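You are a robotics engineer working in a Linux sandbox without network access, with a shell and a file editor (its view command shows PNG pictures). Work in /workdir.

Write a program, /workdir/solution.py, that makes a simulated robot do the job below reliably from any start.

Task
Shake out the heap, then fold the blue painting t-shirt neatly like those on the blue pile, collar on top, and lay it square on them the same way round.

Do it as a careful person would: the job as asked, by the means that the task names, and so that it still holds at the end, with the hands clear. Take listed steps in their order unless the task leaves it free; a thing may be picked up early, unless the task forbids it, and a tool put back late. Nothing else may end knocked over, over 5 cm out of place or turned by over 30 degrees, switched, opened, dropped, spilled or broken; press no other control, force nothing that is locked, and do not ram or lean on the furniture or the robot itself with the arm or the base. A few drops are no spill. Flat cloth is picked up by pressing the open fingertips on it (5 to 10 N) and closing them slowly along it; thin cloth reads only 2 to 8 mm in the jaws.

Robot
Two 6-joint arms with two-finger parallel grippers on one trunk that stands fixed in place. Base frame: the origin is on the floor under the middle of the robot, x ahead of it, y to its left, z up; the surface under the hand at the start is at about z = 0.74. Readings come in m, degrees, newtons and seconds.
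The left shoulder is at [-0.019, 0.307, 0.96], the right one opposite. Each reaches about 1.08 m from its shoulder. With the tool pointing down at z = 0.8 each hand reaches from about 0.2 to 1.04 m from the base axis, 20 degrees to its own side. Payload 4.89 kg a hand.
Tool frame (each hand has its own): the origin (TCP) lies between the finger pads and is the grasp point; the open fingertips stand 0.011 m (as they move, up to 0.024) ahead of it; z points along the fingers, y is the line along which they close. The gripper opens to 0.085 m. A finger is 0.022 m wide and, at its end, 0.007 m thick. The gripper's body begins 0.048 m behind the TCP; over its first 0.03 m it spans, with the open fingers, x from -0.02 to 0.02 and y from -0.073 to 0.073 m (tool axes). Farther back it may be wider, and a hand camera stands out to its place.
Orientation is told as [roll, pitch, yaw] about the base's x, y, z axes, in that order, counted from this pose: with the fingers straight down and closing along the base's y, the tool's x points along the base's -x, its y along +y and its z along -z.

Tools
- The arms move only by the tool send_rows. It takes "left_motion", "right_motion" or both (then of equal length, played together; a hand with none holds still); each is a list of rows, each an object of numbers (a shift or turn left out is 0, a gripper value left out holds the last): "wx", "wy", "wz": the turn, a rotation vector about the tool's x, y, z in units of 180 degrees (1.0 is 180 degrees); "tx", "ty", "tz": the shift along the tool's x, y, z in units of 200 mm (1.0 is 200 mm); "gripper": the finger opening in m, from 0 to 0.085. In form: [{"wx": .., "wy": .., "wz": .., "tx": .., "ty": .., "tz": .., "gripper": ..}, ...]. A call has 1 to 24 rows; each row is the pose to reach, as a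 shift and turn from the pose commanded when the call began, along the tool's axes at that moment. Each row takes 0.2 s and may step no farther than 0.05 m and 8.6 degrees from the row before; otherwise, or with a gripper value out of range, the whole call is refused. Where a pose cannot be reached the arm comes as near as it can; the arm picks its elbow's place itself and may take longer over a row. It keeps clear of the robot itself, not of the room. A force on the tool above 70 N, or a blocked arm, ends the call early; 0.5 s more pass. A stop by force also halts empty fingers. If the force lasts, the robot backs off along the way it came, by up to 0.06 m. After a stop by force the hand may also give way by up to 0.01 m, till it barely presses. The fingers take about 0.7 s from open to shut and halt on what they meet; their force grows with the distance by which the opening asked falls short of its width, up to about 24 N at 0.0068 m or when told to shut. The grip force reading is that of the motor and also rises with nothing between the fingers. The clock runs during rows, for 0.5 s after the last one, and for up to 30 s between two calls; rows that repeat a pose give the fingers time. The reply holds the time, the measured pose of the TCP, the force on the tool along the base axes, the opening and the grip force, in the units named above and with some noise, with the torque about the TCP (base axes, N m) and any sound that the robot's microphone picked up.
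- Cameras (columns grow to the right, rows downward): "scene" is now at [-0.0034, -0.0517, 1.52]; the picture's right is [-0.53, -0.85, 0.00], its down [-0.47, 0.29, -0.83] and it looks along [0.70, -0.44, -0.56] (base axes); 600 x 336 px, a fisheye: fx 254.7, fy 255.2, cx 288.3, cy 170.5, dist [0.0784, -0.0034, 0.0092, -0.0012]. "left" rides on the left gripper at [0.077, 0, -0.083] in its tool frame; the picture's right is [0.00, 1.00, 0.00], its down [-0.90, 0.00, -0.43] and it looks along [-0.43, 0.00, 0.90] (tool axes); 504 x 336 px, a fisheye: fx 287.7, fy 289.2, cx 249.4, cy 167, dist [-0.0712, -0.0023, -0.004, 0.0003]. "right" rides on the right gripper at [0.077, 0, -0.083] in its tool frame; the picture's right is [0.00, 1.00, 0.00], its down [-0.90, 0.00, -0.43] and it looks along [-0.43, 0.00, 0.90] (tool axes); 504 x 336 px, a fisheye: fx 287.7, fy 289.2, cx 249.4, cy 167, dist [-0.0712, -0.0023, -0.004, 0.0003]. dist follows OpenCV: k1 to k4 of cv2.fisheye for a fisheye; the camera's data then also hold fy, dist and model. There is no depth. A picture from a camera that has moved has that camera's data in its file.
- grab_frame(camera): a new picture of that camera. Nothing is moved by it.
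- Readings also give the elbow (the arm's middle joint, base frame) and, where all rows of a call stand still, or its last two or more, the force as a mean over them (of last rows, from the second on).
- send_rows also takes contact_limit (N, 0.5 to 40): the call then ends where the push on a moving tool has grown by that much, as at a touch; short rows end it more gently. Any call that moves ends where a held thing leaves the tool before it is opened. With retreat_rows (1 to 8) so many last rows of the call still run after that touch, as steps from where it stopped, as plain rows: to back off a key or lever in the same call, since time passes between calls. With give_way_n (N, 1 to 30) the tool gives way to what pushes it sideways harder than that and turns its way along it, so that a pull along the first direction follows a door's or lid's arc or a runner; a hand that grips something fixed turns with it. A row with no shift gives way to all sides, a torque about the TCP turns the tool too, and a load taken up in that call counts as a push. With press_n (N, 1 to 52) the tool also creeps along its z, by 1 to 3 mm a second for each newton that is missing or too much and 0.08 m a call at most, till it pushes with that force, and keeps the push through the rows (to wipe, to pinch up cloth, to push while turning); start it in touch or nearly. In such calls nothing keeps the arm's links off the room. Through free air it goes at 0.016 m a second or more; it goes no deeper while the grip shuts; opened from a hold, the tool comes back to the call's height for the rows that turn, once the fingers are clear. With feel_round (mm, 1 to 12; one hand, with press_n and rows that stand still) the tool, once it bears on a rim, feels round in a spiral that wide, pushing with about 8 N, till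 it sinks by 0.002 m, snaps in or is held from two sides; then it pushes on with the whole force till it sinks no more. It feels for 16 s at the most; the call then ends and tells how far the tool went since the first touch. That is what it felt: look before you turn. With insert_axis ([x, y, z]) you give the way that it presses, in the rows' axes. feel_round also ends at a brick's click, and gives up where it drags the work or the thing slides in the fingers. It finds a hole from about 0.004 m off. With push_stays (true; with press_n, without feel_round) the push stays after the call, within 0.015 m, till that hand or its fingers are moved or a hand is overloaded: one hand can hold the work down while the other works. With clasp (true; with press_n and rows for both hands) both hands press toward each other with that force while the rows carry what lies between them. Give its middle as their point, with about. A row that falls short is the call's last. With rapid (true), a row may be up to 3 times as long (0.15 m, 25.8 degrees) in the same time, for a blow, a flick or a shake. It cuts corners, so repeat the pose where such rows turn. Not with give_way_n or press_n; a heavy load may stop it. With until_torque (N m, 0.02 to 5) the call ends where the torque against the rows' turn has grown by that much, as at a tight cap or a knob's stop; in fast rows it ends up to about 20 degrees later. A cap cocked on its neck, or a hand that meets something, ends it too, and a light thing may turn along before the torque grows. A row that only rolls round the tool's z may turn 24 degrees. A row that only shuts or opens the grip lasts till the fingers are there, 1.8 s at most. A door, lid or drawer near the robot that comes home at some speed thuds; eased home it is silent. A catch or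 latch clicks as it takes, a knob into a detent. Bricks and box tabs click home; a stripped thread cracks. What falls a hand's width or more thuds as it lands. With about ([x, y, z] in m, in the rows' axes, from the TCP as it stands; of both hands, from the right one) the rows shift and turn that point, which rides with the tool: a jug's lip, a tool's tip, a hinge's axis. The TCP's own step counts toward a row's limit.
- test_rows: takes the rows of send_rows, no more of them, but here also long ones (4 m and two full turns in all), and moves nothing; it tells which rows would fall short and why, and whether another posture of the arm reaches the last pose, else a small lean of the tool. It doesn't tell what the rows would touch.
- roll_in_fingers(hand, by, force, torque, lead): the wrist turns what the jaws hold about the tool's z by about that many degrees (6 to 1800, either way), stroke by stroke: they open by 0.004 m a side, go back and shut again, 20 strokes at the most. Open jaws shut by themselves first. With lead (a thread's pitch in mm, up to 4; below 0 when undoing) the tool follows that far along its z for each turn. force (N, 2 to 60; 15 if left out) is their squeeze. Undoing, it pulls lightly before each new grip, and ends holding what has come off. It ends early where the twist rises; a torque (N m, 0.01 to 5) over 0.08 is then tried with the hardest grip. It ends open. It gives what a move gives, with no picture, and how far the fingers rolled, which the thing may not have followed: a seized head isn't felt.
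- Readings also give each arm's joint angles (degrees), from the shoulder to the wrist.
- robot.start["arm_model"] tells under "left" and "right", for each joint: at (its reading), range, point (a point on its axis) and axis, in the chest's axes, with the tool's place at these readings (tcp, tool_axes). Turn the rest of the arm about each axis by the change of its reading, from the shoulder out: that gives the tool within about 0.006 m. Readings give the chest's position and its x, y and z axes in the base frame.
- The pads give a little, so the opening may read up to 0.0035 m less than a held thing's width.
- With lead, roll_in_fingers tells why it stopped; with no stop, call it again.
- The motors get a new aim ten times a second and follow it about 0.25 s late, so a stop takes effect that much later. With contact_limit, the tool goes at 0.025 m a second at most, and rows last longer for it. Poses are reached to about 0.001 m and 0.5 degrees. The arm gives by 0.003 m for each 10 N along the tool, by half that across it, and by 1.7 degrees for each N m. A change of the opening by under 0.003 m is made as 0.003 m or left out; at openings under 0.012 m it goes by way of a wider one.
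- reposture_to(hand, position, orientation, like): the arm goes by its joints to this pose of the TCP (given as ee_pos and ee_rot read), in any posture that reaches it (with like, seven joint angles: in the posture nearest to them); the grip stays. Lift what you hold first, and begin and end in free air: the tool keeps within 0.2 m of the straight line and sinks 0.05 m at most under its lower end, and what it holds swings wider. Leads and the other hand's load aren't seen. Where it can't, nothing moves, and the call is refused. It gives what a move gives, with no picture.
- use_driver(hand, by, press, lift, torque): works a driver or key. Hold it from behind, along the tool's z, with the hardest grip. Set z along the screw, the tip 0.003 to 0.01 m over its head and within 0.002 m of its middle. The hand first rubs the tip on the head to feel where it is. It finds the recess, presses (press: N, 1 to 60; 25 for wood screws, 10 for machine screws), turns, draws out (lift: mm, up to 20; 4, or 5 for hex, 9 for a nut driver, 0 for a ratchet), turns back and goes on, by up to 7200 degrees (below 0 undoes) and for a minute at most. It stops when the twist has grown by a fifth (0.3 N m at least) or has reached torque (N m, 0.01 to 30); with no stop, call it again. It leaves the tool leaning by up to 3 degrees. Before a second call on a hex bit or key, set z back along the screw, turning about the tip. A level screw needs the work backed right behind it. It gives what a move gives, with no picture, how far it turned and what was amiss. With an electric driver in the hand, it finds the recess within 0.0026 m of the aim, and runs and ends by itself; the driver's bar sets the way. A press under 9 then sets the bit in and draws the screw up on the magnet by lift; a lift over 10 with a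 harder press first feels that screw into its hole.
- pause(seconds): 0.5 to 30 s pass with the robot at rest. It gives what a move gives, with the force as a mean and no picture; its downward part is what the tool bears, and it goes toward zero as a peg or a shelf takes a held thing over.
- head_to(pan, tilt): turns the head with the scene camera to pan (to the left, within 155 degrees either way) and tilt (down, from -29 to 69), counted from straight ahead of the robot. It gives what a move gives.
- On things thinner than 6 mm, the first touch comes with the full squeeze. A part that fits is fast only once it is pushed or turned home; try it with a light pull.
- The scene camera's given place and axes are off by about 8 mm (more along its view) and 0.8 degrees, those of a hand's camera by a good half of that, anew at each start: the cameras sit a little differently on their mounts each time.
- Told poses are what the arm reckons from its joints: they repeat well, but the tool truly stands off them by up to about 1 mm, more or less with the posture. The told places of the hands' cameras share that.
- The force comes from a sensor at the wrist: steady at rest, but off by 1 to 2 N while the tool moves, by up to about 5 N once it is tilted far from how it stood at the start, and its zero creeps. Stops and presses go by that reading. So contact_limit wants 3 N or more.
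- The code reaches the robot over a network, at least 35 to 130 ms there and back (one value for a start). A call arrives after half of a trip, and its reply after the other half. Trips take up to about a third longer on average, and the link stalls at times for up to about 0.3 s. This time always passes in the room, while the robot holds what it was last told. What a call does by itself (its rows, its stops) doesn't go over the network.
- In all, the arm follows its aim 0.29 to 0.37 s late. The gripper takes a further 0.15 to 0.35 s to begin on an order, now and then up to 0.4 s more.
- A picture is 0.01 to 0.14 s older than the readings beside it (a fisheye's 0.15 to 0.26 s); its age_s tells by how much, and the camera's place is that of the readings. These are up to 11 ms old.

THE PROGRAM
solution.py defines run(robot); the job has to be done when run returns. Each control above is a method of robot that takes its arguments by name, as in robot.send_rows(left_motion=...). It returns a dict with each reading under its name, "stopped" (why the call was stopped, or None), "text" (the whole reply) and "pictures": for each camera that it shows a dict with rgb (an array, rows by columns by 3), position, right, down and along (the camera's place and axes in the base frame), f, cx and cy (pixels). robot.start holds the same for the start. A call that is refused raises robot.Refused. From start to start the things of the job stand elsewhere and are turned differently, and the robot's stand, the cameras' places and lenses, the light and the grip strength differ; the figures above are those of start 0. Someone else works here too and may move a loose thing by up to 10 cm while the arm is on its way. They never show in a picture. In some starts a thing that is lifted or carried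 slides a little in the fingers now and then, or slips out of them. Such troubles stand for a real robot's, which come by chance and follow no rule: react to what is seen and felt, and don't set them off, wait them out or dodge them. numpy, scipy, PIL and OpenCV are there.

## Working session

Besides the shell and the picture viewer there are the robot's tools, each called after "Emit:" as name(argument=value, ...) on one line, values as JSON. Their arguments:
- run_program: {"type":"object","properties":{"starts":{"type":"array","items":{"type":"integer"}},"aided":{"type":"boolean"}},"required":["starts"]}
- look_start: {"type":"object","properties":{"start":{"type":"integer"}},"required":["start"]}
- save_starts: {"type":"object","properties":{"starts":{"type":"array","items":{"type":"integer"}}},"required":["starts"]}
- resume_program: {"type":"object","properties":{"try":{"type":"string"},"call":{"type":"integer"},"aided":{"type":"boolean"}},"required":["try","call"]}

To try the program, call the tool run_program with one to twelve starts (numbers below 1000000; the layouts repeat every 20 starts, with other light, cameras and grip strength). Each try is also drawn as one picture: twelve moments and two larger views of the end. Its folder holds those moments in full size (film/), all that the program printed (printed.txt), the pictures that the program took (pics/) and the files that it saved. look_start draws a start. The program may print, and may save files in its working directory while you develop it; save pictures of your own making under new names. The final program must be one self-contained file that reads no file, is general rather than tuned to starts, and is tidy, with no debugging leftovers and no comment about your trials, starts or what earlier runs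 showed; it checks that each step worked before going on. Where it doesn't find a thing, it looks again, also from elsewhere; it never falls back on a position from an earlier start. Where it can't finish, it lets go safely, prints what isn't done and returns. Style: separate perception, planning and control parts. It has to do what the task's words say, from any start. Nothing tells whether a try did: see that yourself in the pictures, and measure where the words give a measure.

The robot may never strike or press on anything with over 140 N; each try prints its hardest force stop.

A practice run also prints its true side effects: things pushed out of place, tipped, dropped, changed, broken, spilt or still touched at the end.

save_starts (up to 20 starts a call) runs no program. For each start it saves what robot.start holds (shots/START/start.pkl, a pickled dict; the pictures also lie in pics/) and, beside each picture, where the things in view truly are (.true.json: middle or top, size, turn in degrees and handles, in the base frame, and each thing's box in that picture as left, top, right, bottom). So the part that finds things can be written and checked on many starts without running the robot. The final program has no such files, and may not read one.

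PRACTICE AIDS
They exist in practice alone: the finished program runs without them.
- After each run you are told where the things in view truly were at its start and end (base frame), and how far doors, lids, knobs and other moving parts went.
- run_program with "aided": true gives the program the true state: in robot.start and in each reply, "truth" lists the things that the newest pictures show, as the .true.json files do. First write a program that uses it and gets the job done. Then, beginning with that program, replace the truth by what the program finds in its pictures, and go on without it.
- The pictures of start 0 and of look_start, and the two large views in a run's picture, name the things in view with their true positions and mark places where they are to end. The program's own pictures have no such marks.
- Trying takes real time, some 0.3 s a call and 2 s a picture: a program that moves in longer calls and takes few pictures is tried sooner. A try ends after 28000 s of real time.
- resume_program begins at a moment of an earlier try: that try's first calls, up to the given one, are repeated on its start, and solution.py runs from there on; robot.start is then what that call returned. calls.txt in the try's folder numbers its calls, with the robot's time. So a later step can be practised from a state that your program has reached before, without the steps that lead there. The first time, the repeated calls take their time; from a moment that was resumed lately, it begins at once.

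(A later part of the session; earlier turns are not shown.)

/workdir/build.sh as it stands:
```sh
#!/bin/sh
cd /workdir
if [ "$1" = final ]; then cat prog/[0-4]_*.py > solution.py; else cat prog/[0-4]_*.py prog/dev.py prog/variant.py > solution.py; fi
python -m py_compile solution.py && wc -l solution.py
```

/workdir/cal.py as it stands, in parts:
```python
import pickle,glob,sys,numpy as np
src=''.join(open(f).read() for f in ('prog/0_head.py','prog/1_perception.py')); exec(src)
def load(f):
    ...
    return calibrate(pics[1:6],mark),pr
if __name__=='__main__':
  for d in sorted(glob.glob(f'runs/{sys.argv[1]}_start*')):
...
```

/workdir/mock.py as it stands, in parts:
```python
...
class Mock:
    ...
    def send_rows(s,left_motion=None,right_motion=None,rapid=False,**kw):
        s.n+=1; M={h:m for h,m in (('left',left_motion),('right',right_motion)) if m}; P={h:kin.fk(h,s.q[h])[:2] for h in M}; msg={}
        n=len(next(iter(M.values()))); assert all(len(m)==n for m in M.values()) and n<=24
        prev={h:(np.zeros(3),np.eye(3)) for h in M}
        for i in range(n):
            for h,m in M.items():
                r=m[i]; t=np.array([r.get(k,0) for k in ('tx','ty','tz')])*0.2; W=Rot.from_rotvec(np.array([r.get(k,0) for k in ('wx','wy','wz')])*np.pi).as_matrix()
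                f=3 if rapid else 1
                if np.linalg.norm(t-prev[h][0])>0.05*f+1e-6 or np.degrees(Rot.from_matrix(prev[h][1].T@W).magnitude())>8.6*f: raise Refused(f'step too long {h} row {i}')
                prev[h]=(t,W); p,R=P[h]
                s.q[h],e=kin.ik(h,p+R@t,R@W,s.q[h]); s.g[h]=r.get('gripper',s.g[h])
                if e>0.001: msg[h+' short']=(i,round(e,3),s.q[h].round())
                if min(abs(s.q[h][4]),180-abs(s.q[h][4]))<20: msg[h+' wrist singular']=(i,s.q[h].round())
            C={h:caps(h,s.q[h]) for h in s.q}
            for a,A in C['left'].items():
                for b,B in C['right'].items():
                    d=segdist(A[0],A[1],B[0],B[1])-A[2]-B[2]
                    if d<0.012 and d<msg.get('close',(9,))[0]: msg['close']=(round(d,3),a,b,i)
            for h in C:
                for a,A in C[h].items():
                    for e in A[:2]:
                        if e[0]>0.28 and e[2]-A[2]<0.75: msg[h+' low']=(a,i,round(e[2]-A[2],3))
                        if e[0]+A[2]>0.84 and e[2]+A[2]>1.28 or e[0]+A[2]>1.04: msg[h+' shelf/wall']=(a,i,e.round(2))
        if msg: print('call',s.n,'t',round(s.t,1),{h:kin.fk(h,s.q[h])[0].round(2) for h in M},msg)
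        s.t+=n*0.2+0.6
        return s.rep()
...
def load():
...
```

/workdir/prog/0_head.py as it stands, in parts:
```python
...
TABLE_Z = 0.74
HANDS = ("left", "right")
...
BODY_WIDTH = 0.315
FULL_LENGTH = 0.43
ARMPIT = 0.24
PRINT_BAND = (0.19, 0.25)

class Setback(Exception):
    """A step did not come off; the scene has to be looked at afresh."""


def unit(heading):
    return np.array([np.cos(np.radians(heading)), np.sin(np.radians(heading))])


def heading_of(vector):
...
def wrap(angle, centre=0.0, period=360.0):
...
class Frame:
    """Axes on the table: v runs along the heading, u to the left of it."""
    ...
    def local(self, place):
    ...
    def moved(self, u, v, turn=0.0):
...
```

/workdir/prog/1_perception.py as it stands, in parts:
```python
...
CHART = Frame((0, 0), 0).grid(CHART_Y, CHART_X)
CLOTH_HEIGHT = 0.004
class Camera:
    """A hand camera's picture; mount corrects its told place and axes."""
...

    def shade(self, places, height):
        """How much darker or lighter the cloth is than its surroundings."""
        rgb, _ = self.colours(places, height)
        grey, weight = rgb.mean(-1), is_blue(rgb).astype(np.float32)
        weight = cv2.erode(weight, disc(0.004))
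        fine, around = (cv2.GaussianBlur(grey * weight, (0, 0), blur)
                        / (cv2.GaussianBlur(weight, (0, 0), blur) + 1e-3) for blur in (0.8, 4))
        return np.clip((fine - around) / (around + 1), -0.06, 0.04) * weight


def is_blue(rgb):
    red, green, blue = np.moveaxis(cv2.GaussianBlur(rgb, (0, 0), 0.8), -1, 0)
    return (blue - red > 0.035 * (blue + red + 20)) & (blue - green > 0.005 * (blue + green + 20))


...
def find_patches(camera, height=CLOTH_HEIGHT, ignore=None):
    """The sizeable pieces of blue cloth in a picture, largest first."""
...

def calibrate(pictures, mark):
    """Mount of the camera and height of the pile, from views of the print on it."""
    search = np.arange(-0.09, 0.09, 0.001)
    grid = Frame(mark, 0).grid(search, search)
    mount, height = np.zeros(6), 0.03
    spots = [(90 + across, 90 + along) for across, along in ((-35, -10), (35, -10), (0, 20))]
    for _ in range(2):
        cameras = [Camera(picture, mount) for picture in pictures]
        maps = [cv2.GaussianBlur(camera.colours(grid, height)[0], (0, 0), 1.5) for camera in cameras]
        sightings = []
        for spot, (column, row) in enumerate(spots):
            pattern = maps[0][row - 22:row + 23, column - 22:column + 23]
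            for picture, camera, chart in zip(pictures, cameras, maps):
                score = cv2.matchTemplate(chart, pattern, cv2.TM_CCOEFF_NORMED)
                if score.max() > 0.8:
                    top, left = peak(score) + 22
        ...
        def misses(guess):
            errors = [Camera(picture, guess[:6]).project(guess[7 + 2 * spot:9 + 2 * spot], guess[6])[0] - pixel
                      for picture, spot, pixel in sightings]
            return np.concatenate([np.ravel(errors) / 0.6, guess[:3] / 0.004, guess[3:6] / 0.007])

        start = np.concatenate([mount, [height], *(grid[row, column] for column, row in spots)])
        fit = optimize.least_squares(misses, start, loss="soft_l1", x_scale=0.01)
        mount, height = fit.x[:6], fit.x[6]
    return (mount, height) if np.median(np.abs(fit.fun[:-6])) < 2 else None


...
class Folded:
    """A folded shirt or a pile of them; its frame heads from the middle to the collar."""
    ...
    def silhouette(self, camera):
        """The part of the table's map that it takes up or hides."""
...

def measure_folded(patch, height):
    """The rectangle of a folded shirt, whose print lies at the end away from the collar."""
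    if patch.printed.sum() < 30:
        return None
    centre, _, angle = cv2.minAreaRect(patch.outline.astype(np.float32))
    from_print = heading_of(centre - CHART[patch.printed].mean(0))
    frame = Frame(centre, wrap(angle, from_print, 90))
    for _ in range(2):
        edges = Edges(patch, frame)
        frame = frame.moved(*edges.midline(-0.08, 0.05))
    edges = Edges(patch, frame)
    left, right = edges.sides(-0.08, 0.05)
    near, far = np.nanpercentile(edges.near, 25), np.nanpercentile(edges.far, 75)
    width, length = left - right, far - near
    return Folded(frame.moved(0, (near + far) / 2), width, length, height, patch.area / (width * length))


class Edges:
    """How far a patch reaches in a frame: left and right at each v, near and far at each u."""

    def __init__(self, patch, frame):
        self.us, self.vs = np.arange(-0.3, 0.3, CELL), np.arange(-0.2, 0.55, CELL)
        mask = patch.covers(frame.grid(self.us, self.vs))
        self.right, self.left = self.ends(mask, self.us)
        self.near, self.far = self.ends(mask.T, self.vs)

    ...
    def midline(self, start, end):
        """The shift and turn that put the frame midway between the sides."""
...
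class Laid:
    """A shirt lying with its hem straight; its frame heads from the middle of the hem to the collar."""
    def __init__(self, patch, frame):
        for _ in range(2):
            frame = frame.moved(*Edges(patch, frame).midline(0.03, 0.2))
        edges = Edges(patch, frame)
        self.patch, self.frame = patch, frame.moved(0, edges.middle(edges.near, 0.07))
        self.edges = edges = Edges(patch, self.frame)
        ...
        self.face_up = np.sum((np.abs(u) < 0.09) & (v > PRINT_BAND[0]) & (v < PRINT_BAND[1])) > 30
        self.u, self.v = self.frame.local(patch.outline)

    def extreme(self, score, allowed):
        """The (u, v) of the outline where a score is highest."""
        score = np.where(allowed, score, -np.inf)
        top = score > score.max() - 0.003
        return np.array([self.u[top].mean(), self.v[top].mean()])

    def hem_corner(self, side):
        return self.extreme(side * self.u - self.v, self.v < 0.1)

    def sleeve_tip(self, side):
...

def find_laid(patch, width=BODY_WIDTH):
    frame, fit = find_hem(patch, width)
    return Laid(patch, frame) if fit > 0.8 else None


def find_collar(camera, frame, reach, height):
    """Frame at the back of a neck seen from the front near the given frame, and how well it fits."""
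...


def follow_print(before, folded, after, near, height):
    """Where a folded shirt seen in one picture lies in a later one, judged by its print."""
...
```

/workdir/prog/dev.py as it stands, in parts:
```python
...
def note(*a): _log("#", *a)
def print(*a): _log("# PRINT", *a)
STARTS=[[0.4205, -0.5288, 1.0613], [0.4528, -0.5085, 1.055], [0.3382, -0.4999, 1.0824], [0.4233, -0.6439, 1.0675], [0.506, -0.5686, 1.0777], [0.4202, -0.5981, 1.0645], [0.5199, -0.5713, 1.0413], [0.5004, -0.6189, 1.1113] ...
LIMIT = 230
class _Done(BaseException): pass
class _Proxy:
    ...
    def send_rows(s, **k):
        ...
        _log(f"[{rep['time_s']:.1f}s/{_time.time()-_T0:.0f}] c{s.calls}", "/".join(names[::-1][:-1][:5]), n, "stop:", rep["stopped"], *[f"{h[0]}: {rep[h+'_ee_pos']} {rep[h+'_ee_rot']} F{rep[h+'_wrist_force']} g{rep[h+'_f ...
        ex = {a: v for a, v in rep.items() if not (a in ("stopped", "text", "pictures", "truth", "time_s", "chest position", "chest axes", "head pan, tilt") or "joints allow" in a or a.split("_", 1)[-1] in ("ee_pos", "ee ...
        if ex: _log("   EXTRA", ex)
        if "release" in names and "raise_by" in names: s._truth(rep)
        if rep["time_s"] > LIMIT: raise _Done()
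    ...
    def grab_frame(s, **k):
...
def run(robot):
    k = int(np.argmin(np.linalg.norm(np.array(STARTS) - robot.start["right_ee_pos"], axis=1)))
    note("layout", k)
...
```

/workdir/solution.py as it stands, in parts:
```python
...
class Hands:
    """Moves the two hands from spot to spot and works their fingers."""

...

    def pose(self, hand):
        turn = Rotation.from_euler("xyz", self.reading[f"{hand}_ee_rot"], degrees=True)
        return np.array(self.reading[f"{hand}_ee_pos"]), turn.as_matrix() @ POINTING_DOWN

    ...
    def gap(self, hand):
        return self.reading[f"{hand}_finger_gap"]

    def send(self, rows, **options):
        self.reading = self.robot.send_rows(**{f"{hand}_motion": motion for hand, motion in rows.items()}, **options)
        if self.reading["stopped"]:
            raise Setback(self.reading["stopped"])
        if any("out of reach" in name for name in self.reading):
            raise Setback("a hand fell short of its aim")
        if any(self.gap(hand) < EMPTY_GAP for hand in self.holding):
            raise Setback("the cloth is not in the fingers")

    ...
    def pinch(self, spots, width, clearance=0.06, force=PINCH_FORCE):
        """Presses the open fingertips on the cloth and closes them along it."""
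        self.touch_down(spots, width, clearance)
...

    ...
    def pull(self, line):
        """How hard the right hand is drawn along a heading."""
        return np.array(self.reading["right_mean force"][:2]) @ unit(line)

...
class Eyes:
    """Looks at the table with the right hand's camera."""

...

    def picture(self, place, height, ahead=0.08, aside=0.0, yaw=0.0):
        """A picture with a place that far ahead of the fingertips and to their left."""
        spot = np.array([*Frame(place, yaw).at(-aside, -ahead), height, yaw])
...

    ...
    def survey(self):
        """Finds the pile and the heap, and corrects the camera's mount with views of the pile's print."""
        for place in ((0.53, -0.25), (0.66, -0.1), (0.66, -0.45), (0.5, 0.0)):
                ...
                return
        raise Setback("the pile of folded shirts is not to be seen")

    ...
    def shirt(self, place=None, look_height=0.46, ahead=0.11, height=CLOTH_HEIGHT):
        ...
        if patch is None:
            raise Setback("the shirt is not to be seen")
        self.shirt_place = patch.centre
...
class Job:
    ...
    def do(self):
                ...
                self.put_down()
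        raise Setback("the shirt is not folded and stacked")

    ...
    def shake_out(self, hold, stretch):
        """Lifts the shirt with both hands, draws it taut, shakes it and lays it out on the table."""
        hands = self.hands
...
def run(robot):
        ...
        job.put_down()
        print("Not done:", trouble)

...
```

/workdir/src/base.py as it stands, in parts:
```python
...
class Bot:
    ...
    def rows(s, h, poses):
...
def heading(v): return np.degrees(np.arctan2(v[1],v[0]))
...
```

```bash
cd /workdir && mkdir -p old && cp -r prog old/prog_013 && cat > prog/2_planning.py <<'EOF'
# ------------------------------------------------------------------ planning
#
# A spot is (x, y, height, yaw, lean x, lean y) of a hand's closed fingertips:
# they close along the heading yaw + 90 and point off the vertical by the lean.
# Tracks give each hand a list of spots, to be passed in step.

ARM_BASES = {"left": np.array([0.06, 0.42]), "right": np.array([0.06, -0.42])}
SIDES = {"left": 1, "right": -1}
SHOULDER_Z = 0.96
ARM_OFFSET = 0.134
WRIST_LINK = 0.1
TIP_TO_WRIST = 0.266
TCP_TO_TIP = 0.024
MAX_STRETCH = 0.8
MAX_ROLL = 168
MAX_PINCH_LEAN = 28
SHELF_X, SHELF_Z = 0.76, 1.25
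POINTING_DOWN = np.diag([-1.0, 1.0, -1.0])

# Where both hands reach what each step needs: the place for shaking, the ends
# of the strokes that lay the shirt out, and its hem for the folds.
SHAKE_PLACE = np.array([0.55, -0.48])
LAY_ENDS = {"any": Frame((0.72, -0.51), 0), "away": Frame((0.8, -0.44), 3), "toward": Frame((0.38, -0.5), 188)}
SIDE_FOLD_FRAME = Frame((0.525, -0.32), -82)
HALF_FOLD_FRAME = Frame((0.75, -0.38), 195)

EDGE_BITE = 0.008
CORNER_INSET = 0.022
SIDE_FOLD_SLACK = 0.014
HALF_FOLD_SLACK = 0.014
SPLAY = 12
FINAL_TILT = 35
FINAL_INSET = 0.015
FINAL_DRAG = 0.02


def spot(place, height, closing, lean=(0.0, 0.0)):
    return np.array([*place, height, closing - 90, *lean], float)


def raised(spots, height):
    return spots + np.array([0, 0, height, 0, 0, 0])


def outward(hand, place):
    """Heading of the plane in which the arm bends when its wrist is over a place."""
    offset = place[:2] - ARM_BASES[hand]
    skew = np.arcsin(ARM_OFFSET / max(np.linalg.norm(offset), 1.1 * ARM_OFFSET))
    return heading_of(offset) + SIDES[hand] * np.degrees(skew)


def lean_rotation(lean):
    return Rotation.from_rotvec(np.radians(lean) @ np.array([[0, -1, 0], [1, 0, 0]]))


def lean_to_reach(hand, tip, lean, direction, limit):
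    """The lean, grown toward a direction just enough to let the arm reach a point and stay off the shelf."""
    leans = lean + np.outer(np.arange(0.0, 70.0, 0.25), direction)
    along = lean_rotation(leans).apply([0, 0, -1])
    wrist = tip - TIP_TO_WRIST * along
    out = np.sqrt(np.maximum(np.sum((wrist[:, :2] - ARM_BASES[hand]) ** 2, 1) - ARM_OFFSET ** 2, 0))
    slant = np.arctan2(along[:, :2] @ unit(outward(hand, tip)), -along[:, 2])
    stretch = np.hypot(out - WRIST_LINK * np.cos(slant), wrist[:, 2] - SHOULDER_Z - WRIST_LINK * np.sin(slant))
    works = (stretch <= MAX_STRETCH) & ((wrist[:, 0] < SHELF_X) | (wrist[:, 2] < SHELF_Z))
    first = works.argmax()
    return leans[first] if works[first] and (first == 0 or np.linalg.norm(leans[first]) <= limit) else None


def tool_pose(hand, spot):
    """TCP and tool axes for a spot. Near the table the hand leans, if it can, with both fingertips level."""
    tip, height, yaw = np.append(spot[:2], TABLE_Z + spot[2]), spot[2], spot[3]
    out = outward(hand, tip)
    askew = wrap(yaw - out, 0, 180)
    level = np.interp(abs(askew), [55, 75], [1, 0]) * np.interp(height, [0.02, 0.1], [1, 0])
    limit = np.interp(height, [0.0, 0.2], [34, 65])
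    for share in (level, level / 2, 0):
        lean = lean_to_reach(hand, tip, spot[4:], unit(out + share * askew), limit)
        if lean is not None:
            axes = (lean_rotation(lean) * Rotation.from_euler("z", yaw, degrees=True)).as_matrix() @ POINTING_DOWN
            return tip - TCP_TO_TIP * axes[:, 2] + [0, 0, fingertip_dip(axes)], axes
    raise Setback(f"the {hand} hand does not reach there")


def spot_at(hand, position, axes):
    """The spot of a hand with this TCP and these tool axes."""
    tip, along = position + TCP_TO_TIP * axes[:, 2], axes[:, 2]
    lean = np.degrees(np.arccos(min(-along[2], 1))) * unit(heading_of(along))
    closing = heading_of(lean_rotation(lean).inv().apply(axes[:, 1]))
    return spot(tip[:2], tip[2] - TABLE_Z - fingertip_dip(axes), wrap(closing, outward(hand, tip) + 90), lean)


def fingertip_dip(axes):
    """How far the lowest corner of leaning fingertips lies under their middle."""
    return 0.011 * abs(axes[2, 0]) + 0.007 * abs(axes[2, 1])


def level_closing(hand, place, closing):
    """The closing line nearest to a wanted one with which both fingertips can press on a place, or None."""
    for turn in sorted(range(-90, 91, 10), key=abs):
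        try:
            _, axes = tool_pose(hand, spot(place, 0.0, closing + turn))
        except Setback:
            continue
        if abs(axes[2, 1]) < 0.05 and -axes[2, 2] > np.cos(np.radians(MAX_PINCH_LEAN)):
            return closing + turn
    return None


def orient(tracks):
    """The tracks with each hand turned by half turns so that its wrist has room and its camera is clear."""
    poses = {hand: [tool_pose(hand, spot) for spot in track] for hand, track in tracks.items()}
    oriented = {}
    for hand, track in tracks.items():
        others = [poses[other] for other in tracks if other != hand]
        choices = []
        for half_turns in range(-4, 5):
            option = np.array(track) + [0, 0, 0, 180 * half_turns, 0, 0]
            rolls = np.abs([spot[3] - outward(hand, spot) for spot in option])
            if rolls.max() < MAX_ROLL:
                cameras = [position + axes @ [0.09 * (-1) ** half_turns, 0, -0.08] for position, axes in poses[hand]]
                choices.append((camera_risk(cameras, others) + rolls.mean() / 1e4, option))
        if not choices:
            raise Setback(f"the {hand} wrist cannot turn that far")
        oriented[hand] = min(choices, key=lambda choice: choice[0])[1]
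    return oriented


def camera_risk(cameras, other_tracks):
    """By how much a camera comes too near to the table or to the other hand."""
    risks = [TABLE_Z + 0.075 - camera[2] for camera in cameras]
    for track in other_tracks:
        risks += [0.16 - np.linalg.norm(position - 0.08 * axes[:, 2] - camera)
                  for camera, (position, axes) in zip(cameras, track)]
    return max(0.0, *risks)


def far_ends(patch):
    """Grips just inside the two points of a heap's outline that lie farthest apart."""
    hull = cv2.convexHull(patch.outline.astype(np.float32))[:, 0]
    apart = np.linalg.norm(hull[:, None] - hull[None], axis=-1)
    return hull[list(np.unravel_index(apart.argmax(), apart.shape))]


def inside(patch, corner, depth):
    """A place on the cloth a little in from a corner of its outline."""
    cloth = CHART[patch.mask]
    inward = cloth[np.linalg.norm(cloth - corner, axis=1) < 0.035].mean(0) - corner
    return corner + depth * inward / np.linalg.norm(inward)


class Hold:
    """Two hands holding the shirt up by two corners, and the stroke that lays it down."""

    def __init__(self, grips, drop, end):
        self.grips = dict(zip(HANDS, sorted(grips, key=lambda place: -place @ unit(100))))
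        self.drop, self.end = drop, end
        self.line = wrap(end.heading + 90, 90, 180)
        apart = self.grips["left"] - self.grips["right"]
        self.span = np.linalg.norm(apart)
        line = wrap(heading_of(apart), self.line)
        closings = {hand: level_closing(hand, grip, line + 90) for hand, grip in self.grips.items()}
        if None in closings.values():
            raise Setback("a corner of the shirt is out of reach")
        self.closings = {hand: closing - line + self.line for hand, closing in closings.items()}
        rest = [self.at(SHAKE_PLACE, drop + 0.05, self.span), *self.stations(self.span)]
        tracks = orient({hand: [spot(grip, 0.002, closings[hand]), *(spots[hand] for spots in rest)]
                         for hand, grip in self.grips.items()})
        self.pinch = {hand: track[0] for hand, track in tracks.items()}
        self.closings = {hand: track[-1][3] + 90 for hand, track in tracks.items()}

    def at(self, middle, height, span):
        return {hand: spot(middle + side * span / 2 * unit(self.line), height, self.closings[hand])
                for hand, side in SIDES.items()}

    def aloft(self, span):
        return self.at(SHAKE_PLACE, self.drop + 0.05, span)

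    def stations(self, span):
        """The stroke: the lower edge touches down on the move, and the rest is drawn out ahead of it."""
        back = 0.95 * (self.drop - 0.04)
        return [self.at(self.end.at(0, -short), height, span)
                for short, height in ((back + 0.035, self.drop + 0.02), (back, self.drop - 0.04), (0.0, 0.018))]

    def lift(self, span):
        return {hand: [raised(self.pinch[hand], 0.12), self.aloft(span)[hand]] for hand in HANDS}

    def stroke(self, span):
        return {hand: [spots[hand] for spots in self.stations(span)] for hand in HANDS}


def plan_hem_hold(shirt, bite):
    """The hold by the hem's corners that lays the shirt out face down."""
    grips = [inside(shirt.patch, shirt.frame.at(*shirt.hem_corner(side)), bite) for side in (1, -1)]
    left, right = sorted(grips, key=lambda place: -place @ unit(100))
    top_faces_robot = shirt.frame.v @ unit(heading_of(left - right) + 90) > 0
    return Hold(grips, FULL_LENGTH + 0.01, LAY_ENDS["away" if top_faces_robot != shirt.face_up else "toward"])


def plan_slide(frame, goal, half_width):
    """Tracks for two hands pressing on the shirt's leading corners to move it from one frame to another."""
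    turn = wrap(goal.heading - frame.heading)
    lead = -np.sign(turn) or 1
    middle, goal_middle = frame.at(0, FULL_LENGTH / 2), goal.at(0, FULL_LENGTH / 2)
    frames = [Frame(middle + (goal_middle - middle) * share, frame.heading + turn * share).moved(0, -FULL_LENGTH / 2)
              for share in np.linspace(0, 1, max(2, round(abs(turn) / 6)) + 1)]
    for side in (lead, -lead):
        for v in (0.035, 0.08, 0.13):
            points = {"left": (side * half_width, v), "right": (-side * 0.9 * half_width, 0.345)}
            if all(level_closing(hand, step.at(*point), 0) is not None
                   for hand, point in points.items() for step in frames):
                return orient({hand: [spot(step.at(*point), 0.004, step.heading + 90) for step in frames]
                               for hand, point in points.items()})
    raise Setback("the hem is out of the left hand's reach")


def arc(start, end, closing, landing, lean=(0.0, 0.0), steps=8):
    """The track that folds a pinched edge over from start to end."""
    radius = np.linalg.norm(end - start) / 2
    return [spot(start + (end - start) * (1 - np.cos(angle)) / 2,
                 0.003 + 0.9 * radius * np.sin(angle) + (landing - 0.003) * angle / np.pi, closing, lean)
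            for angle in np.linspace(0, np.pi, steps + 1)]


def plan_side_fold(shirt, side, crease, bite):
    """Tracks that fold one side, hem corner and sleeve together, over at a distance from the middle."""
    corner, tip = shirt.hem_corner(side), shirt.sleeve_tip(side)
    points = {"left": corner + [-side * bite, 0.016], "right": tip + [-side * (bite + 0.004), 0]}
    return orient({hand: arc(shirt.frame.at(u, v), shirt.frame.at(side * (2 * crease + SIDE_FOLD_SLACK) - u, v),
                             shirt.frame.heading + 90, landing=0.008 if hand == "left" else 0.012)
                   for hand, (u, v) in points.items()})


def plan_half_fold(strip, length, bite):
    """Tracks that bring the hem over to the shoulders, leaving a package of that length."""
    landing = 2 * (strip.length - length) - bite - HALF_FOLD_SLACK
    reach = strip.width / 2 - CORNER_INSET
    return orient({hand: arc(strip.frame.at(-side * reach, strip.hem_at(-side * reach) + bite),
                             strip.frame.at(-side * reach, landing), strip.frame.heading, landing=0.014,
                             lean=SPLAY * side * strip.frame.u, steps=10) for hand, side in SIDES.items()})


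def plan_carry(package, pile, bite):
    """Tracks that lift a face-down package by its fold and lay it face up on the pile, collar first."""
    source = package.frame.moved(0, -package.length / 2)
    target = pile.frame.moved(0, -package.length / 2)
    hang = package.length - 0.02
    clear = pile.height + hang + 0.04
    tracks = {}
    for hand, side in SIDES.items():
        u = side * (package.width / 2 - CORNER_INSET)
        closing = wrap(source.heading, target.heading, 180)
        track = [spot(source.at(-u, v), height, closing, SPLAY * side * source.u)
                 for v, height in ((bite, 0.004), (0.06, 0.13), (0.12, clear))]
        stations = ((hang + FINAL_DRAG + 0.03, clear, 0), (hang + FINAL_DRAG, pile.height + hang, 0.2),
                    (hang / 2 + FINAL_INSET, pile.height + 0.56 * hang, 0.6), (FINAL_INSET, pile.height + 0.016, 1))
        tracks[hand] = track + [spot(target.at(u, v), height, target.heading,
                                     share * FINAL_TILT * target.v - SPLAY * side * target.u)
                                for v, height, share in stations]
    return orient(tracks)


EOF
cat > prog/3_control.py <<'EOF'
# ------------------------------------------------------------------- control

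OPEN = 0.085
PARKED = {"left": spot((0.36, 0.24), 0.33, 90), "right": spot((0.5, -0.62), 0.36, 90)}
PINCH_FORCE = 6
SLIDE_FORCE = 5
EMPTY_GAP = 0.001


class Hands:
    """Moves the two hands from spot to spot and works their fingers."""

    def __init__(self, robot):
        self.robot = robot
        self.reading = robot.start
        self.holding = set()

    def pose(self, hand):
        turn = Rotation.from_euler("xyz", self.reading[f"{hand}_ee_rot"], degrees=True)
        return np.array(self.reading[f"{hand}_ee_pos"]), turn.as_matrix() @ POINTING_DOWN

    def spot(self, hand):
        return spot_at(hand, *self.pose(hand))

    def grips_cloth(self, hand):
        return self.reading[f"{hand}_finger_gap"] >= EMPTY_GAP

    def send(self, rows, **options):
        self.reading = self.robot.send_rows(**{f"{hand}_motion": motion for hand, motion in rows.items()}, **options)
        if self.reading["stopped"]:
            raise Setback(self.reading["stopped"])
        if any("out of reach" in name for name in self.reading):
            raise Setback("a hand fell short of its aim")
        if not all(map(self.grips_cloth, self.holding)):
            raise Setback("the cloth is not in the fingers")

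    def row(self, hand, pose):
        position, axes = self.pose(hand)
        shift = axes.T @ (pose[0] - position) / 0.2
        turn = Rotation.from_matrix(axes.T @ pose[1]).as_rotvec() / np.pi
        return dict(zip(("tx", "ty", "tz", "wx", "wy", "wz"), map(float, [*shift, *turn])))

    def go(self, tracks, gap=None, rest=0, rapid=False, **options):
        """Takes the hands along their tracks in step, and keeps them at the end for some rows."""
        limits = np.array([0.115, 21] if rapid else [0.04, 7.2])
        last = {hand: self.spot(hand) for hand in tracks}
        poses = {hand: [self.pose(hand)] for hand in tracks}
        for stop in zip(*tracks.values()):
            stop = dict(zip(tracks, stop))
            count = max(steps_between(poses[hand][-1], tool_pose(hand, stop[hand]), *limits) for hand in tracks)
            for share in np.linspace(0, 1, count + 1)[1:]:
                goals = {hand: tool_pose(hand, last[hand] + share * (stop[hand] - last[hand])) for hand in tracks}
                parts = max(steps_between(poses[hand][-1], goals[hand], *1.1 * limits) for hand in tracks)
                for hand in tracks:
                    poses[hand] += poses_between(poses[hand][-1], goals[hand], parts)
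            last = stop
        poses = {hand: way[1:] + way[-1:] * rest for hand, way in poses.items()}
        fingers = {} if gap is None else {"gripper": gap}
        for first in range(0, len(next(iter(poses.values()))), 24):
            self.send({hand: [{**self.row(hand, pose), **fingers} for pose in way[first:first + 24]]
                       for hand, way in poses.items()}, rapid=rapid, **options)

    def move(self, spots, **options):
        self.go({hand: [spot] for hand, spot in spots.items()}, **options)

    def touch_down(self, spots, gap, clearance=0.06):
        self.move({hand: raised(spot, clearance) for hand, spot in spots.items()}, gap=gap, rapid=True)
        self.go({hand: [raised(spot, 0.012), spot] for hand, spot in spots.items()})

    def draw_back(self, hands, distance=0.05):
        """Takes the hands off the cloth along their fingers."""
        spots = {}
        for hand in hands:
            position, axes = self.pose(hand)
            spots[hand] = spot_at(hand, position - distance * axes[:, 2], axes)
        self.move(spots)

    def pinch(self, spots, width=0.03, clearance=0.06):
        """Presses the open fingertips on the cloth and closes them along it."""
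        self.touch_down(spots, width, clearance)
        self.holding |= set(spots)
        self.send({hand: [{"gripper": width}] * 2 + [{"gripper": 0.0}] for hand in spots}, press_n=PINCH_FORCE)

    def release(self, width=0.03):
        hands, self.holding = self.holding, set()
        if hands:
            self.send({hand: [{"gripper": width}] for hand in hands})
            self.draw_back(hands)

    def carry(self, tracks, **options):
        """Pinches the cloth at the start of the tracks and lets it go at their end."""
        self.pinch({hand: track[0] for hand, track in tracks.items()}, **options)
        self.go({hand: track[1:] for hand, track in tracks.items()})
        self.release()

    def slide(self, tracks):
        """Presses the fingertips on the cloth and takes it along."""
        self.touch_down({hand: track[0] for hand, track in tracks.items()}, 0.012)
        self.go({hand: [track[0], track[0], *track] for hand, track in tracks.items()}, press_n=SLIDE_FORCE)
        self.draw_back(tracks)

    def feel_height(self, hand, place, at_most):
        self.touch_down({hand: spot(place, at_most, 90)}, 0.0, 0.03)
        self.send({hand: [{"gripper": 0.0}] * 15}, press_n=3)
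        height = self.spot(hand)[2]
        self.draw_back([hand])
        return height

    def tension(self, line):
        """How hard the hands are drawn toward each other along a heading."""
        return np.subtract(self.reading["right_mean force"], self.reading["left_mean force"])[:2] @ unit(line) / 2

    def shake(self, spots):
        self.go({hand: [spot, *[raised(spot, 0.07), spot] * 3] for hand, spot in spots.items()}, rest=3, rapid=True)


def steps_between(start, end, step, turn):
    angle = np.degrees(Rotation.from_matrix(start[1].T @ end[1]).magnitude())
    return 1 + int(max(np.linalg.norm(end[0] - start[0]) / step, angle / turn))


def poses_between(start, end, count):
    turn = Rotation.from_matrix(start[1].T @ end[1]).as_rotvec()
    return [(start[0] + share * (end[0] - start[0]), start[1] @ Rotation.from_rotvec(share * turn).as_matrix())
            for share in np.linspace(0, 1, count + 1)[1:]]


class Eyes:
    """Looks at the table with the right hand's camera."""

    def __init__(self, robot, hands):
        self.robot, self.hands = robot, hands
        self.mount = np.zeros(6)
        self.pile = self.pile_seen_by = None
        self.shirt_place = None

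    def picture(self, place, height, ahead=0.08, aside=0.0, yaw=0.0):
        """A picture with a place that far ahead of the fingertips and to their left."""
        viewpoint = spot(Frame(place, yaw).at(-aside, -ahead), height, yaw + 90)
        self.hands.move({"left": PARKED["left"], "right": viewpoint}, gap=OPEN, rest=2, rapid=True)
        return self.robot.grab_frame(camera="right")["pictures"]["right"]

    def camera(self, *view, **options):
        return Camera(self.picture(*view, **options), self.mount)

    def survey(self):
        """Finds the pile and the heap, and corrects the camera's mount with views of the pile's print."""
        for place in ((0.53, -0.25), (0.66, -0.1), (0.66, -0.45), (0.5, 0.0)):
            patches = find_patches(self.camera(place, 0.46), 0.03)
            printed = max(patches, key=lambda patch: patch.printed.sum(), default=None)
            if printed is None or printed.printed.sum() < 100:
                continue
            mark = CHART[printed.printed].mean(0)
            height = self.hands.feel_height("right", mark + 0.02 * unit(heading_of(printed.centre - mark)), 0.065)
            views = ((0.24, 0.0, 0.0, 0), (0.44, 0.18, 0.15, 0), (0.44, 0.04, -0.2, 0),
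                     (0.28, 0.06, 0.0, 65), (0.2, 0.08, 0.06, -55))
            mount = calibrate([self.picture(mark, *view) for view in views], mark, height)
            if mount is not None:
                self.mount = mount
                others = [patch.centre for patch in patches if patch is not printed]
                self.shirt_place = others[0] if others else SHAKE_PLACE
                self.find_pile(printed.centre, height)
                return
        raise Setback("the pile of folded shirts is not to be seen")

    def find_pile(self, place, height):
        for look_height in (0.24, 0.32, 0.42):
            patches = find_patches(self.camera(place, look_height, 0.03), height)
            if patches:
                patch = min(patches, key=lambda patch: np.linalg.norm(patch.centre - place))
                place = patch.centre
                if patch.whole and patch.printed.sum() > 100:
                    pile = measure_folded(patch, heading_of(patch.centre - CHART[patch.printed].mean(0)), height)
                    if pile.fill > 0.85:
                        self.pile, self.pile_seen_by = pile, patch.camera
                        return
        raise Setback("the pile of folded shirts is not to be seen")

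    def shirt(self, look_height=0.46, ahead=0.11, height=CLOTH_HEIGHT):
        """The shirt that is being folded, looked for where it was left and then all over the table."""
        place, patch = self.shirt_place, None
        search = [np.array([0.62, y]) for y in (-0.45, -0.1, -0.7)]
        for _ in range(6):
            camera = self.camera(np.clip(place, [0.46, -0.8], [0.75, 0.0]), look_height, ahead)
            patches = find_patches(camera, height, self.pile.silhouette(camera))
            look_height, ahead = 0.52, 0.11
            if patches:
                patch, place = patches[0], patches[0].centre
                if patch.whole:
                    break
            elif search:
                place = search.pop(0)
        if patch is None:
            raise Lost("the shirt is not to be seen")
        self.shirt_place = patch.centre
        return patch


EOF
cat > prog/4_job.py <<'EOF'
# ------------------------------------------------------------------- the job

TAUT = 1.2
MAX_SPAN = 0.56
HEAP_DROP = 0.3
PACKAGE_HEIGHT = 0.015
ROUNDED_EDGES = 0.008
MAX_STEPS = 40
HEM_SHAKE = False


class Job:
    def __init__(self, robot):
        self.hands = Hands(robot)
        self.eyes = Eyes(robot, self.hands)
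        self.misses = 0
        self.body_width = BODY_WIDTH
        self.collar_heading = 0.0

    def do(self):
        """Each step looks first, and tells which step comes next."""
        self.eyes.survey()
        step = self.open_out
        for _ in range(MAX_STEPS):
            try:
                step = step()
                self.misses = 0
            except Setback as setback:
                print("Trying again:", setback)
                self.misses += 1
                self.put_down()
            if step is None:
                return
        raise Lost("the shirt is not folded and stacked")

    @property
    def bite(self):
        """How far in from an edge to pinch: farther after a miss."""
        return EDGE_BITE + 0.005 * (self.misses % 4)

    @property
    def size(self):
        return self.eyes.pile.width + ROUNDED_EDGES, self.eyes.pile.length + ROUNDED_EDGES

    def open_out(self):
        """Shakes the shirt out by two far ends, then by its hem, till it lies open and face down."""
        patch = self.eyes.shirt()
        shirt = find_laid(patch, BODY_WIDTH)
        note("open", shirt and (shirt.fit, shirt.width, shirt.length, shirt.face_up, shirt.lies_open))
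        if shirt is None:
            grips = [inside(patch, corner, self.bite + 0.01) for corner in far_ends(patch)]
            self.shake_out(Hold(grips, HEAP_DROP, LAY_ENDS["any"]), True)
        elif shirt.face_up or not shirt.lies_open:
            self.shake_out(plan_hem_hold(shirt, self.bite + 0.008), HEM_SHAKE)
        else:
            self.slide(shirt, SIDE_FOLD_FRAME)
            return self.fold_near_side
        return self.open_out

    def shake_out(self, hold, shake):
        """Lifts the shirt with both hands, draws it taut, shakes it and lays it out on the table."""
        hands, span = self.hands, max(hold.span - 0.04, 0.2)
        hands.pinch(hold.pinch, clearance=0.13)
        hands.go(hold.lift(span), rest=4)
        hands.move(hold.aloft(span), rest=3)
        slack, tension = hands.tension(hold.line), 0.0
        while span < MAX_SPAN and tension < TAUT:
            span += 0.025
            hands.move(hold.aloft(span), rest=3)
            tension = hands.tension(hold.line) - slack
            note("span", span, tension)
        span -= np.clip(0.008 * (tension - TAUT), 0, 0.02)
        if shake:
            hands.shake(hold.aloft(span))
        hands.go(hold.stroke(span))
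        hands.release()
        self.eyes.shirt_place = hold.end.at(0, -hold.drop / 2)

    def slide(self, shirt, goal):
        self.hands.slide(plan_slide(shirt.frame, goal, shirt.width / 2 - 0.035))
        self.eyes.shirt_place = goal.at(0, FULL_LENGTH / 2)

    def flat_shirt(self, width):
        """The shirt, if it lies face down at full length and is about that wide."""
        shirt = find_laid(self.eyes.shirt(), width)
        note("laid", shirt and (shirt.fit, shirt.frame.origin, shirt.frame.heading, shirt.width, shirt.length))
        if shirt is None or shirt.face_up or shirt.length < FULL_LENGTH - 0.03:
            return None
        return shirt

    def fold_near_side(self):
        shirt = self.flat_shirt(BODY_WIDTH)
        if shirt is None or not shirt.lies_at(SIDE_FOLD_FRAME):
            return self.open_out
        self.body_width = shirt.width
        self.hands.carry(plan_side_fold(shirt, -1, self.size[0] / 2, self.bite))
        return self.fold_far_side

    def fold_far_side(self):
        width = self.size[0]
        shirt = self.flat_shirt((self.body_width + width) / 2)
        if shirt is None:
            return self.open_out
        centred = (shirt.width - self.body_width + width) / 2
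        crease = np.clip(width - shirt.width / 2, centred - 0.008, centred + 0.008)
        self.hands.carry(plan_side_fold(shirt, 1, crease, self.bite))
        return self.fold_in_half

    def fold_in_half(self):
        """Turns the strip to where both hands reach all of it, and folds the hem onto the shoulders."""
        width, length = self.size
        strip = self.flat_shirt(width)
        if strip is None:
            return self.open_out
        if not strip.lies_at(HALF_FOLD_FRAME):
            self.slide(strip, HALF_FOLD_FRAME)
            return self.fold_in_half
        self.hands.carry(plan_half_fold(strip, length, self.bite))
        self.eyes.shirt_place = strip.frame.at(0, strip.length - length / 2)
        self.collar_heading = strip.frame.heading
        return self.stack

    def stack(self):
        """Carries the package by its fold onto the pile, turning it face up on the way."""
        eyes = self.eyes
        eyes.find_pile(eyes.pile.frame.origin, eyes.pile.height)
        pile = eyes.pile
        note("pile", pile.frame.origin, pile.frame.heading, pile.width, pile.length, pile.height)
        package = measure_folded(eyes.shirt(0.28, 0.03, PACKAGE_HEIGHT), self.collar_heading, PACKAGE_HEIGHT)
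        note("package", package.frame.origin, package.frame.heading, package.width, package.length, package.fill)
        if np.abs(np.subtract((package.width, package.length), self.size)).max() > 0.03:
            return self.open_out
        self.hands.carry(plan_carry(package, pile, self.bite + 0.004), width=0.04)
        return self.inspect

    def inspect(self):
        eyes, pile = self.eyes, self.eyes.pile
        camera = eyes.camera(pile.frame.origin, 0.28, 0.03)
        placed = follow_print(eyes.pile_seen_by, pile, camera, pile.frame, pile.height + PACKAGE_HEIGHT)
        note("placed", placed and (pile.frame.local(placed.origin), placed.heading - pile.frame.heading))
        eyes.picture(pile.frame.origin, 0.1, 0.2)
        return None

    def put_down(self):
        """Lays down whatever the hands still hold in the middle of the table, and lets go."""
        hands = self.hands
        hands.holding = set(filter(hands.grips_cloth, hands.holding))
        spots = {hand: hands.spot(hand) for hand in hands.holding}
        if any(spot[2] > 0.12 for spot in spots.values()):
            hands.move({hand: PARKED[hand] for hand in HANDS if hand not in spots} or spots, rapid=True)
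            shift = SHAKE_PLACE - np.mean([spot[:2] for spot in spots.values()], 0)
            hands.go({hand: [spot(at[:2] + shift + [ahead, 0], height, at[3] + 90)
                             for ahead, height in ((-0.08, max(at[2], 0.4)), (0.1, 0.04))] for hand, at in spots.items()})
            self.eyes.shirt_place = SHAKE_PLACE
        hands.holding = set(HANDS)
        hands.release()


def run(robot):
    job = Job(robot)
    try:
        job.do()
    except (Lost, Setback, robot.Refused) as trouble:
        job.put_down()
        print("Not done:", trouble)
EOF
python - <<'EOF'
p='prog/0_head.py'; s=open(p).read()
s=s.replace("ARMPIT = 0.24\n","").replace('''looked at afresh."""
''','''looked at afresh."""


class Lost(Exception):
    """The job cannot be finished."""
''')
open(p,'w').write(s)
p='prog/1_perception.py'; s=open(p).read()
s=s[:s.index("    def shade(self")].rstrip()+"\n\n\n"+s[s.index("def is_blue"):]
s=s[:s.index("def find_collar")]+s[s.index("def follow_print"):]
s=s.replace('''def calibrate(pictures, mark):
    """Mount of the camera and height of the pile, from views of the print on it."""''','''def calibrate(pictures, mark, felt_height):
    """The camera's mount, from views of a print whose height has been felt."""''')
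s=s.replace("np.zeros(6), 0.03\n","np.zeros(6), felt_height\n")
s=s.replace('''            return np.concatenate([np.ravel(errors) / 0.6, guess[:3] / 0.004, guess[3:6] / 0.007])
''','''            priors = (guess[:7] - [0, 0, 0, 0, 0, 0, felt_height]) / ([0.004] * 3 + [0.007] * 3 + [0.0015])
            return np.concatenate([np.ravel(errors) / 0.6, priors])
''').replace("return (mount, height) if np.median(np.abs(fit.fun[:-6])) < 2 else None","return mount if np.median(np.abs(fit.fun[:-7])) < 2 else None")
i=s.index("def measure_folded"); j=s.index("    for _ in range(2):\n        edges = Edges(patch, frame)")
s=s[:i]+'''def measure_folded(patch, heading, height):
    """The rectangle of a folded shirt whose collar lies roughly toward a heading."""
    centre, _, angle = cv2.minAreaRect(patch.outline.astype(np.float32))
    frame = Frame(centre, wrap(angle, heading, 90))
'''+s[j:]
s=s.replace("np.nanpercentile(edges.far, 75)","np.nanpercentile(edges.far, 92)")
s=s.replace('''    def __init__(self, patch, frame):
        for _ in range(2):
            frame = frame.moved(*Edges(patch, frame).midline(0.03, 0.2))''','''    def __init__(self, patch, frame, fit):
        self.fit = fit
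        for _ in range(2):
            frame = frame.moved(*Edges(patch, frame).midline(0.03, 0.2))''')
s=s.replace('''        self.u, self.v = self.frame.local(patch.outline)
''','''        self.u, self.v = self.frame.local(patch.outline)
        shoulders = np.interp([-0.085, 0.085], edges.us, edges.far)
        self.lies_open = self.length > FULL_LENGTH - 0.03 and shoulders.min() > self.length - 0.055

    def lies_at(self, frame):
        return (np.linalg.norm(self.frame.origin - frame.origin) < 0.035
                and abs(wrap(self.frame.heading - frame.heading)) < 9)

    def hem_at(self, u):
        return np.interp(u, self.edges.us, self.edges.near)
''')
s=s.replace("def find_laid(patch, width=BODY_WIDTH):","def find_laid(patch, width):").replace("Laid(patch, frame) if fit","Laid(patch, frame, fit) if fit")
open(p,'w').write(s)
p='prog/dev.py'; s=open(p).read()
s=s.replace('"raise_by" in names','"draw_back" in names').replace("LIMIT = 230","LIMIT = 250")
open(p,'w').write(s)
EOF
./build.sh
cat > m2.py <<'EOF'
import mock, numpy as np, sys, json, glob, types
G=mock.load(); globals().update({k:v for k,v in G.items() if not k.startswith('_') and k!='print'})
class M(mock.Mock):
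    taut=0.43
    def rep(s):
        r=super().rep(); 
        pl,pr=np.array(r['left_ee_pos']),np.array(r['right_ee_pos']); d=pl-pr; n=np.linalg.norm(d)
        r['right_mean force']=list(d/n*max(0,(n-s.taut)*100)); r['left_mean force']=[-v for v in r['right_mean force']]; r['stopped']=None
        return r
def laid(frame,width,length,face_up=False):
    L=types.SimpleNamespace(frame=frame,width=width,length=length,face_up=face_up)
    L.hem_corner=lambda side: np.array([side*width/2,0.0]); L.hem_at=lambda u:0
    L.sleeve_tip=lambda side: np.array([side*(width/2+0.078),0.305])
    u,v=frame.local(CHART); L.patch=types.SimpleNamespace(mask=(abs(u)<width/2)&(v>0)&(v<length))
    return L
def step(name,f):
    t=R.t
    try: f()
    except (Setback,mock.Refused) as e: print('   !!',name,repr(e))
    print('  ',name,round(R.t-t,1))
def piles():
    for k in range(20):
        T=[t for f in glob.glob(f'/workdir/shots/{k}/pics/*.true.json') for t in json.load(open(f))['things'] if 'folded' in t['name']]
        if T: p=max(T,key=lambda t:t['centre'][2]); yield k,Folded(Frame(p['centre'][:2],p['yaw']+90),0.176,0.218,0.04,1)
def look(fr): E.picture(fr.at(0,0.21),0.46,0.11)
if __name__=='__main__':
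    R=M(0); J=Job(R); H=J.hands; E=J.eyes
    for taut in (0.39,0.43,0.48):
        R.taut=taut; E.picture((0.59,-0.38),0.46,0.11)
        step(f'shake {taut}',lambda:J.shake_out(Hold([np.array([0.545,-0.29]),np.array([0.648,-0.47])],0.3,LAY_ENDS['any']),True))
    R.taut=0.285
    for up in (False,True):
        fr=Frame((0.43,-0.51),0); look(fr)
        step(f'hem {up}',lambda:J.shake_out(plan_hem_hold(laid(fr,0.315,0.29,up),0.016),True))
        fr=Frame(LAY_ENDS['away' if up else 'toward'].origin,LAY_ENDS['away' if up else 'toward'].heading+180); look(fr)
        step('slide',lambda:J.slide(laid(fr,0.315,0.43),SIDE_FOLD_FRAME)); look(fr)
        step(f'hem again',lambda:J.shake_out(plan_hem_hold(laid(fr,0.315,0.43,False),0.016),True))
    look(SIDE_FOLD_FRAME)
    step('side1',lambda:H.carry(plan_side_fold(laid(SIDE_FOLD_FRAME,0.315,0.43),-1,0.092,0.008))); look(SIDE_FOLD_FRAME)
    step('side2',lambda:H.carry(plan_side_fold(laid(SIDE_FOLD_FRAME,0.315,0.43),1,0.092,0.008))); look(SIDE_FOLD_FRAME)
    step('slide',lambda:J.slide(laid(SIDE_FOLD_FRAME,0.184,0.43),HALF_FOLD_FRAME)); look(HALF_FOLD_FRAME)
    tr=plan_half_fold(laid(HALF_FOLD_FRAME,0.184,0.43),0.224,0.008); print({h:(t[0].round(2),tool_pose(h,t[0])[1][2].round(2)) for h,t in tr.items()})
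    step('half',lambda:H.carry(tr))
    pk=Folded(HALF_FOLD_FRAME.moved(0,0.318),0.184,0.224,0.02,1)
    for k,pile in piles():
        E.picture(pk.frame.origin,0.28,0.03)
        tr=plan_carry(pk,pile,0.012)
        step(f'carry {k} {[t[-1][3] for t in tr.values()]}',lambda:H.carry(tr)); E.picture(pile.frame.origin,0.28,0.03); E.picture(pile.frame.origin,0.1,0.2)
EOF
sed -i 's/if d<0.012 and/if d<0.025 and/' mock.py; python m2.py | cut -c1-220
```

```text
1019 solution.py
   !! shake 0.39 Setback('the left hand does not reach there')
   shake 0.39 0.0
   !! shake 0.43 Setback('the left hand does not reach there')
   shake 0.43 0.0
   !! shake 0.48 Setback('the left hand does not reach there')
   shake 0.48 0.0
call 13 t 20.8 {'left': array([ 0.36, -0.36,  0.78]), 'right': array([ 0.4 , -0.64,  0.78])} {'right shelf/wall': ('grip', 8, array([ 0.83, -0.58,  1.27]))}
   hem False 22.6
   slide 8.6
call 30 t 56.6 {'left': array([ 0.36, -0.36,  0.78]), 'right': array([ 0.4 , -0.64,  0.78])} {'right shelf/wall': ('grip', 8, array([ 0.83, -0.58,  1.27]))}
   hem again 22.8
   hem True 22.2
   slide 11.2
   hem again 22.6
   side1 9.8
   side2 9.8
   slide 8.4
{'left': (array([  0.72,  -0.31,   0.  , -75.  ,   3.11, -11.59]), array([-0.37, -0.  , -0.93])), 'right': (array([  0.76,  -0.45,   0.  , 105.  ,  -3.11,  11.59]), array([-0.21, -0.  , -0.98]))}
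   half 10.8
call 94 t 186.8 {'left': array([0.6 , 0.07, 0.82]), 'right': array([ 0.59, -0.08,  0.82])} {'left shelf/wall': ('w3', 4, array([0.8 , 0.11, 1.28]))}
   carry 0 [np.float64(-97.0), np.float64(83.0)] 14.6
call 104 t 207.0 {'left': array([ 0.7 , -0.05,  0.82]), 'right': array([ 0.7 , -0.2 ,  0.82])} {'left shelf/wall': ('w3', 7, array([0.82, 0.02, 1.26])), 'right shelf/wall': ('w3', 8, array([ 0.8 , -0.26,  1.23]))}
   carry 1 [np.float64(-88.0), np.float64(92.0)] 15.0
call 114 t 227.4 {'left': array([ 0.61, -0.06,  0.82]), 'right': array([ 0.63, -0.21,  0.82])} {'right shelf/wall': ('w3', 4, array([ 0.82, -0.24,  1.28]))}
   carry 3 [np.float64(-80.0), np.float64(100.0)] 14.6
   carry 4 [np.float64(-105.0), np.float64(75.0)] 13.8
call 134 t 266.8 {'left': array([ 0.68, -0.05,  0.82]), 'right': array([ 0.69, -0.2 ,  0.82])} {'left shelf/wall': ('w3', 7, array([0.82, 0.02, 1.26])), 'right shelf/wall': ('w3', 7, array([ 0.83, -0.25,  1.26]))}
   carry 6 [np.float64(-87.0), np.float64(93.0)] 15.0
call 144 t 287.2 {'left': array([ 0.64, -0.01,  0.82]), 'right': array([ 0.69, -0.15,  0.82])} {'right shelf/wall': ('w3', 7, array([ 0.8 , -0.17,  1.23])), 'left shelf/wall': ('w3', 5, array([0.8 , 0.11, 1.28]))}
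   carry 8 [np.float64(-70.0), np.float64(110.0)] 14.8
   carry 9 [np.float64(-79.0), np.float64(101.0)] 14.0
call 164 t 327.4 {'left': array([0.6 , 0.05, 0.82]), 'right': array([ 0.55, -0.1 ,  0.82])} {'left shelf/wall': ('w3', 2, array([0.8 , 0.04, 1.28]))}
   carry 10 [np.float64(-109.0), np.float64(71.0)] 14.2
   carry 11 [np.float64(-95.0), np.float64(85.0)] 14.0
   carry 13 [np.float64(-97.0), np.float64(83.0)] 13.8
   carry 14 [np.float64(-88.0), np.float64(92.0)] 13.8
   carry 15 [np.float64(-74.0), np.float64(106.0)] 14.0
call 214 t 424.8 {'left': array([0.67, 0.07, 0.82]), 'right': array([ 0.67, -0.08,  0.82])} {'left shelf/wall': ('w3', 7, array([0.81, 0.13, 1.26])), 'right shelf/wall': ('w3', 7, array([ 0.81, -0.14,  1.26]))}
   carry 16 [np.float64(-91.0), np.float64(89.0)] 15.0
call 224 t 445.4 {'left': array([0.6 , 0.07, 0.82]), 'right': array([ 0.55, -0.07,  0.82])} {'left shelf/wall': ('w3', 2, array([0.8 , 0.05, 1.28]))}
   carry 17 [np.float64(-111.0), np.float64(69.0)] 14.2
call 234 t 465.4 {'left': array([ 0.57, -0.07,  0.82]), 'right': array([ 0.6 , -0.22,  0.82])} {'right shelf/wall': ('w3', 1, array([ 0.79, -0.24,  1.28]))}
   carry 18 [np.float64(-79.0), np.float64(101.0)] 14.0
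call 243 t 479.6 {'left': array([ 0.88, -0.02,  1.05]), 'right': array([ 0.91, -0.17,  1.05])} {'right shelf/wall': ('w2', 23, array([ 0.8 , -0.24,  1.25]))}
call 244 t 485.0 {'left': array([ 0.64, -0.09,  0.82]), 'right': array([ 0.68, -0.23,  0.82])} {'right shelf/wall': ('w3', 5, array([ 0.83, -0.26,  1.26])), 'left shelf/wall': ('w3', 4, array([0.81, 0.01, 1.28]))}
   carry 19 [np.float64(-76.0), np.float64(104.0)] 14.6
```

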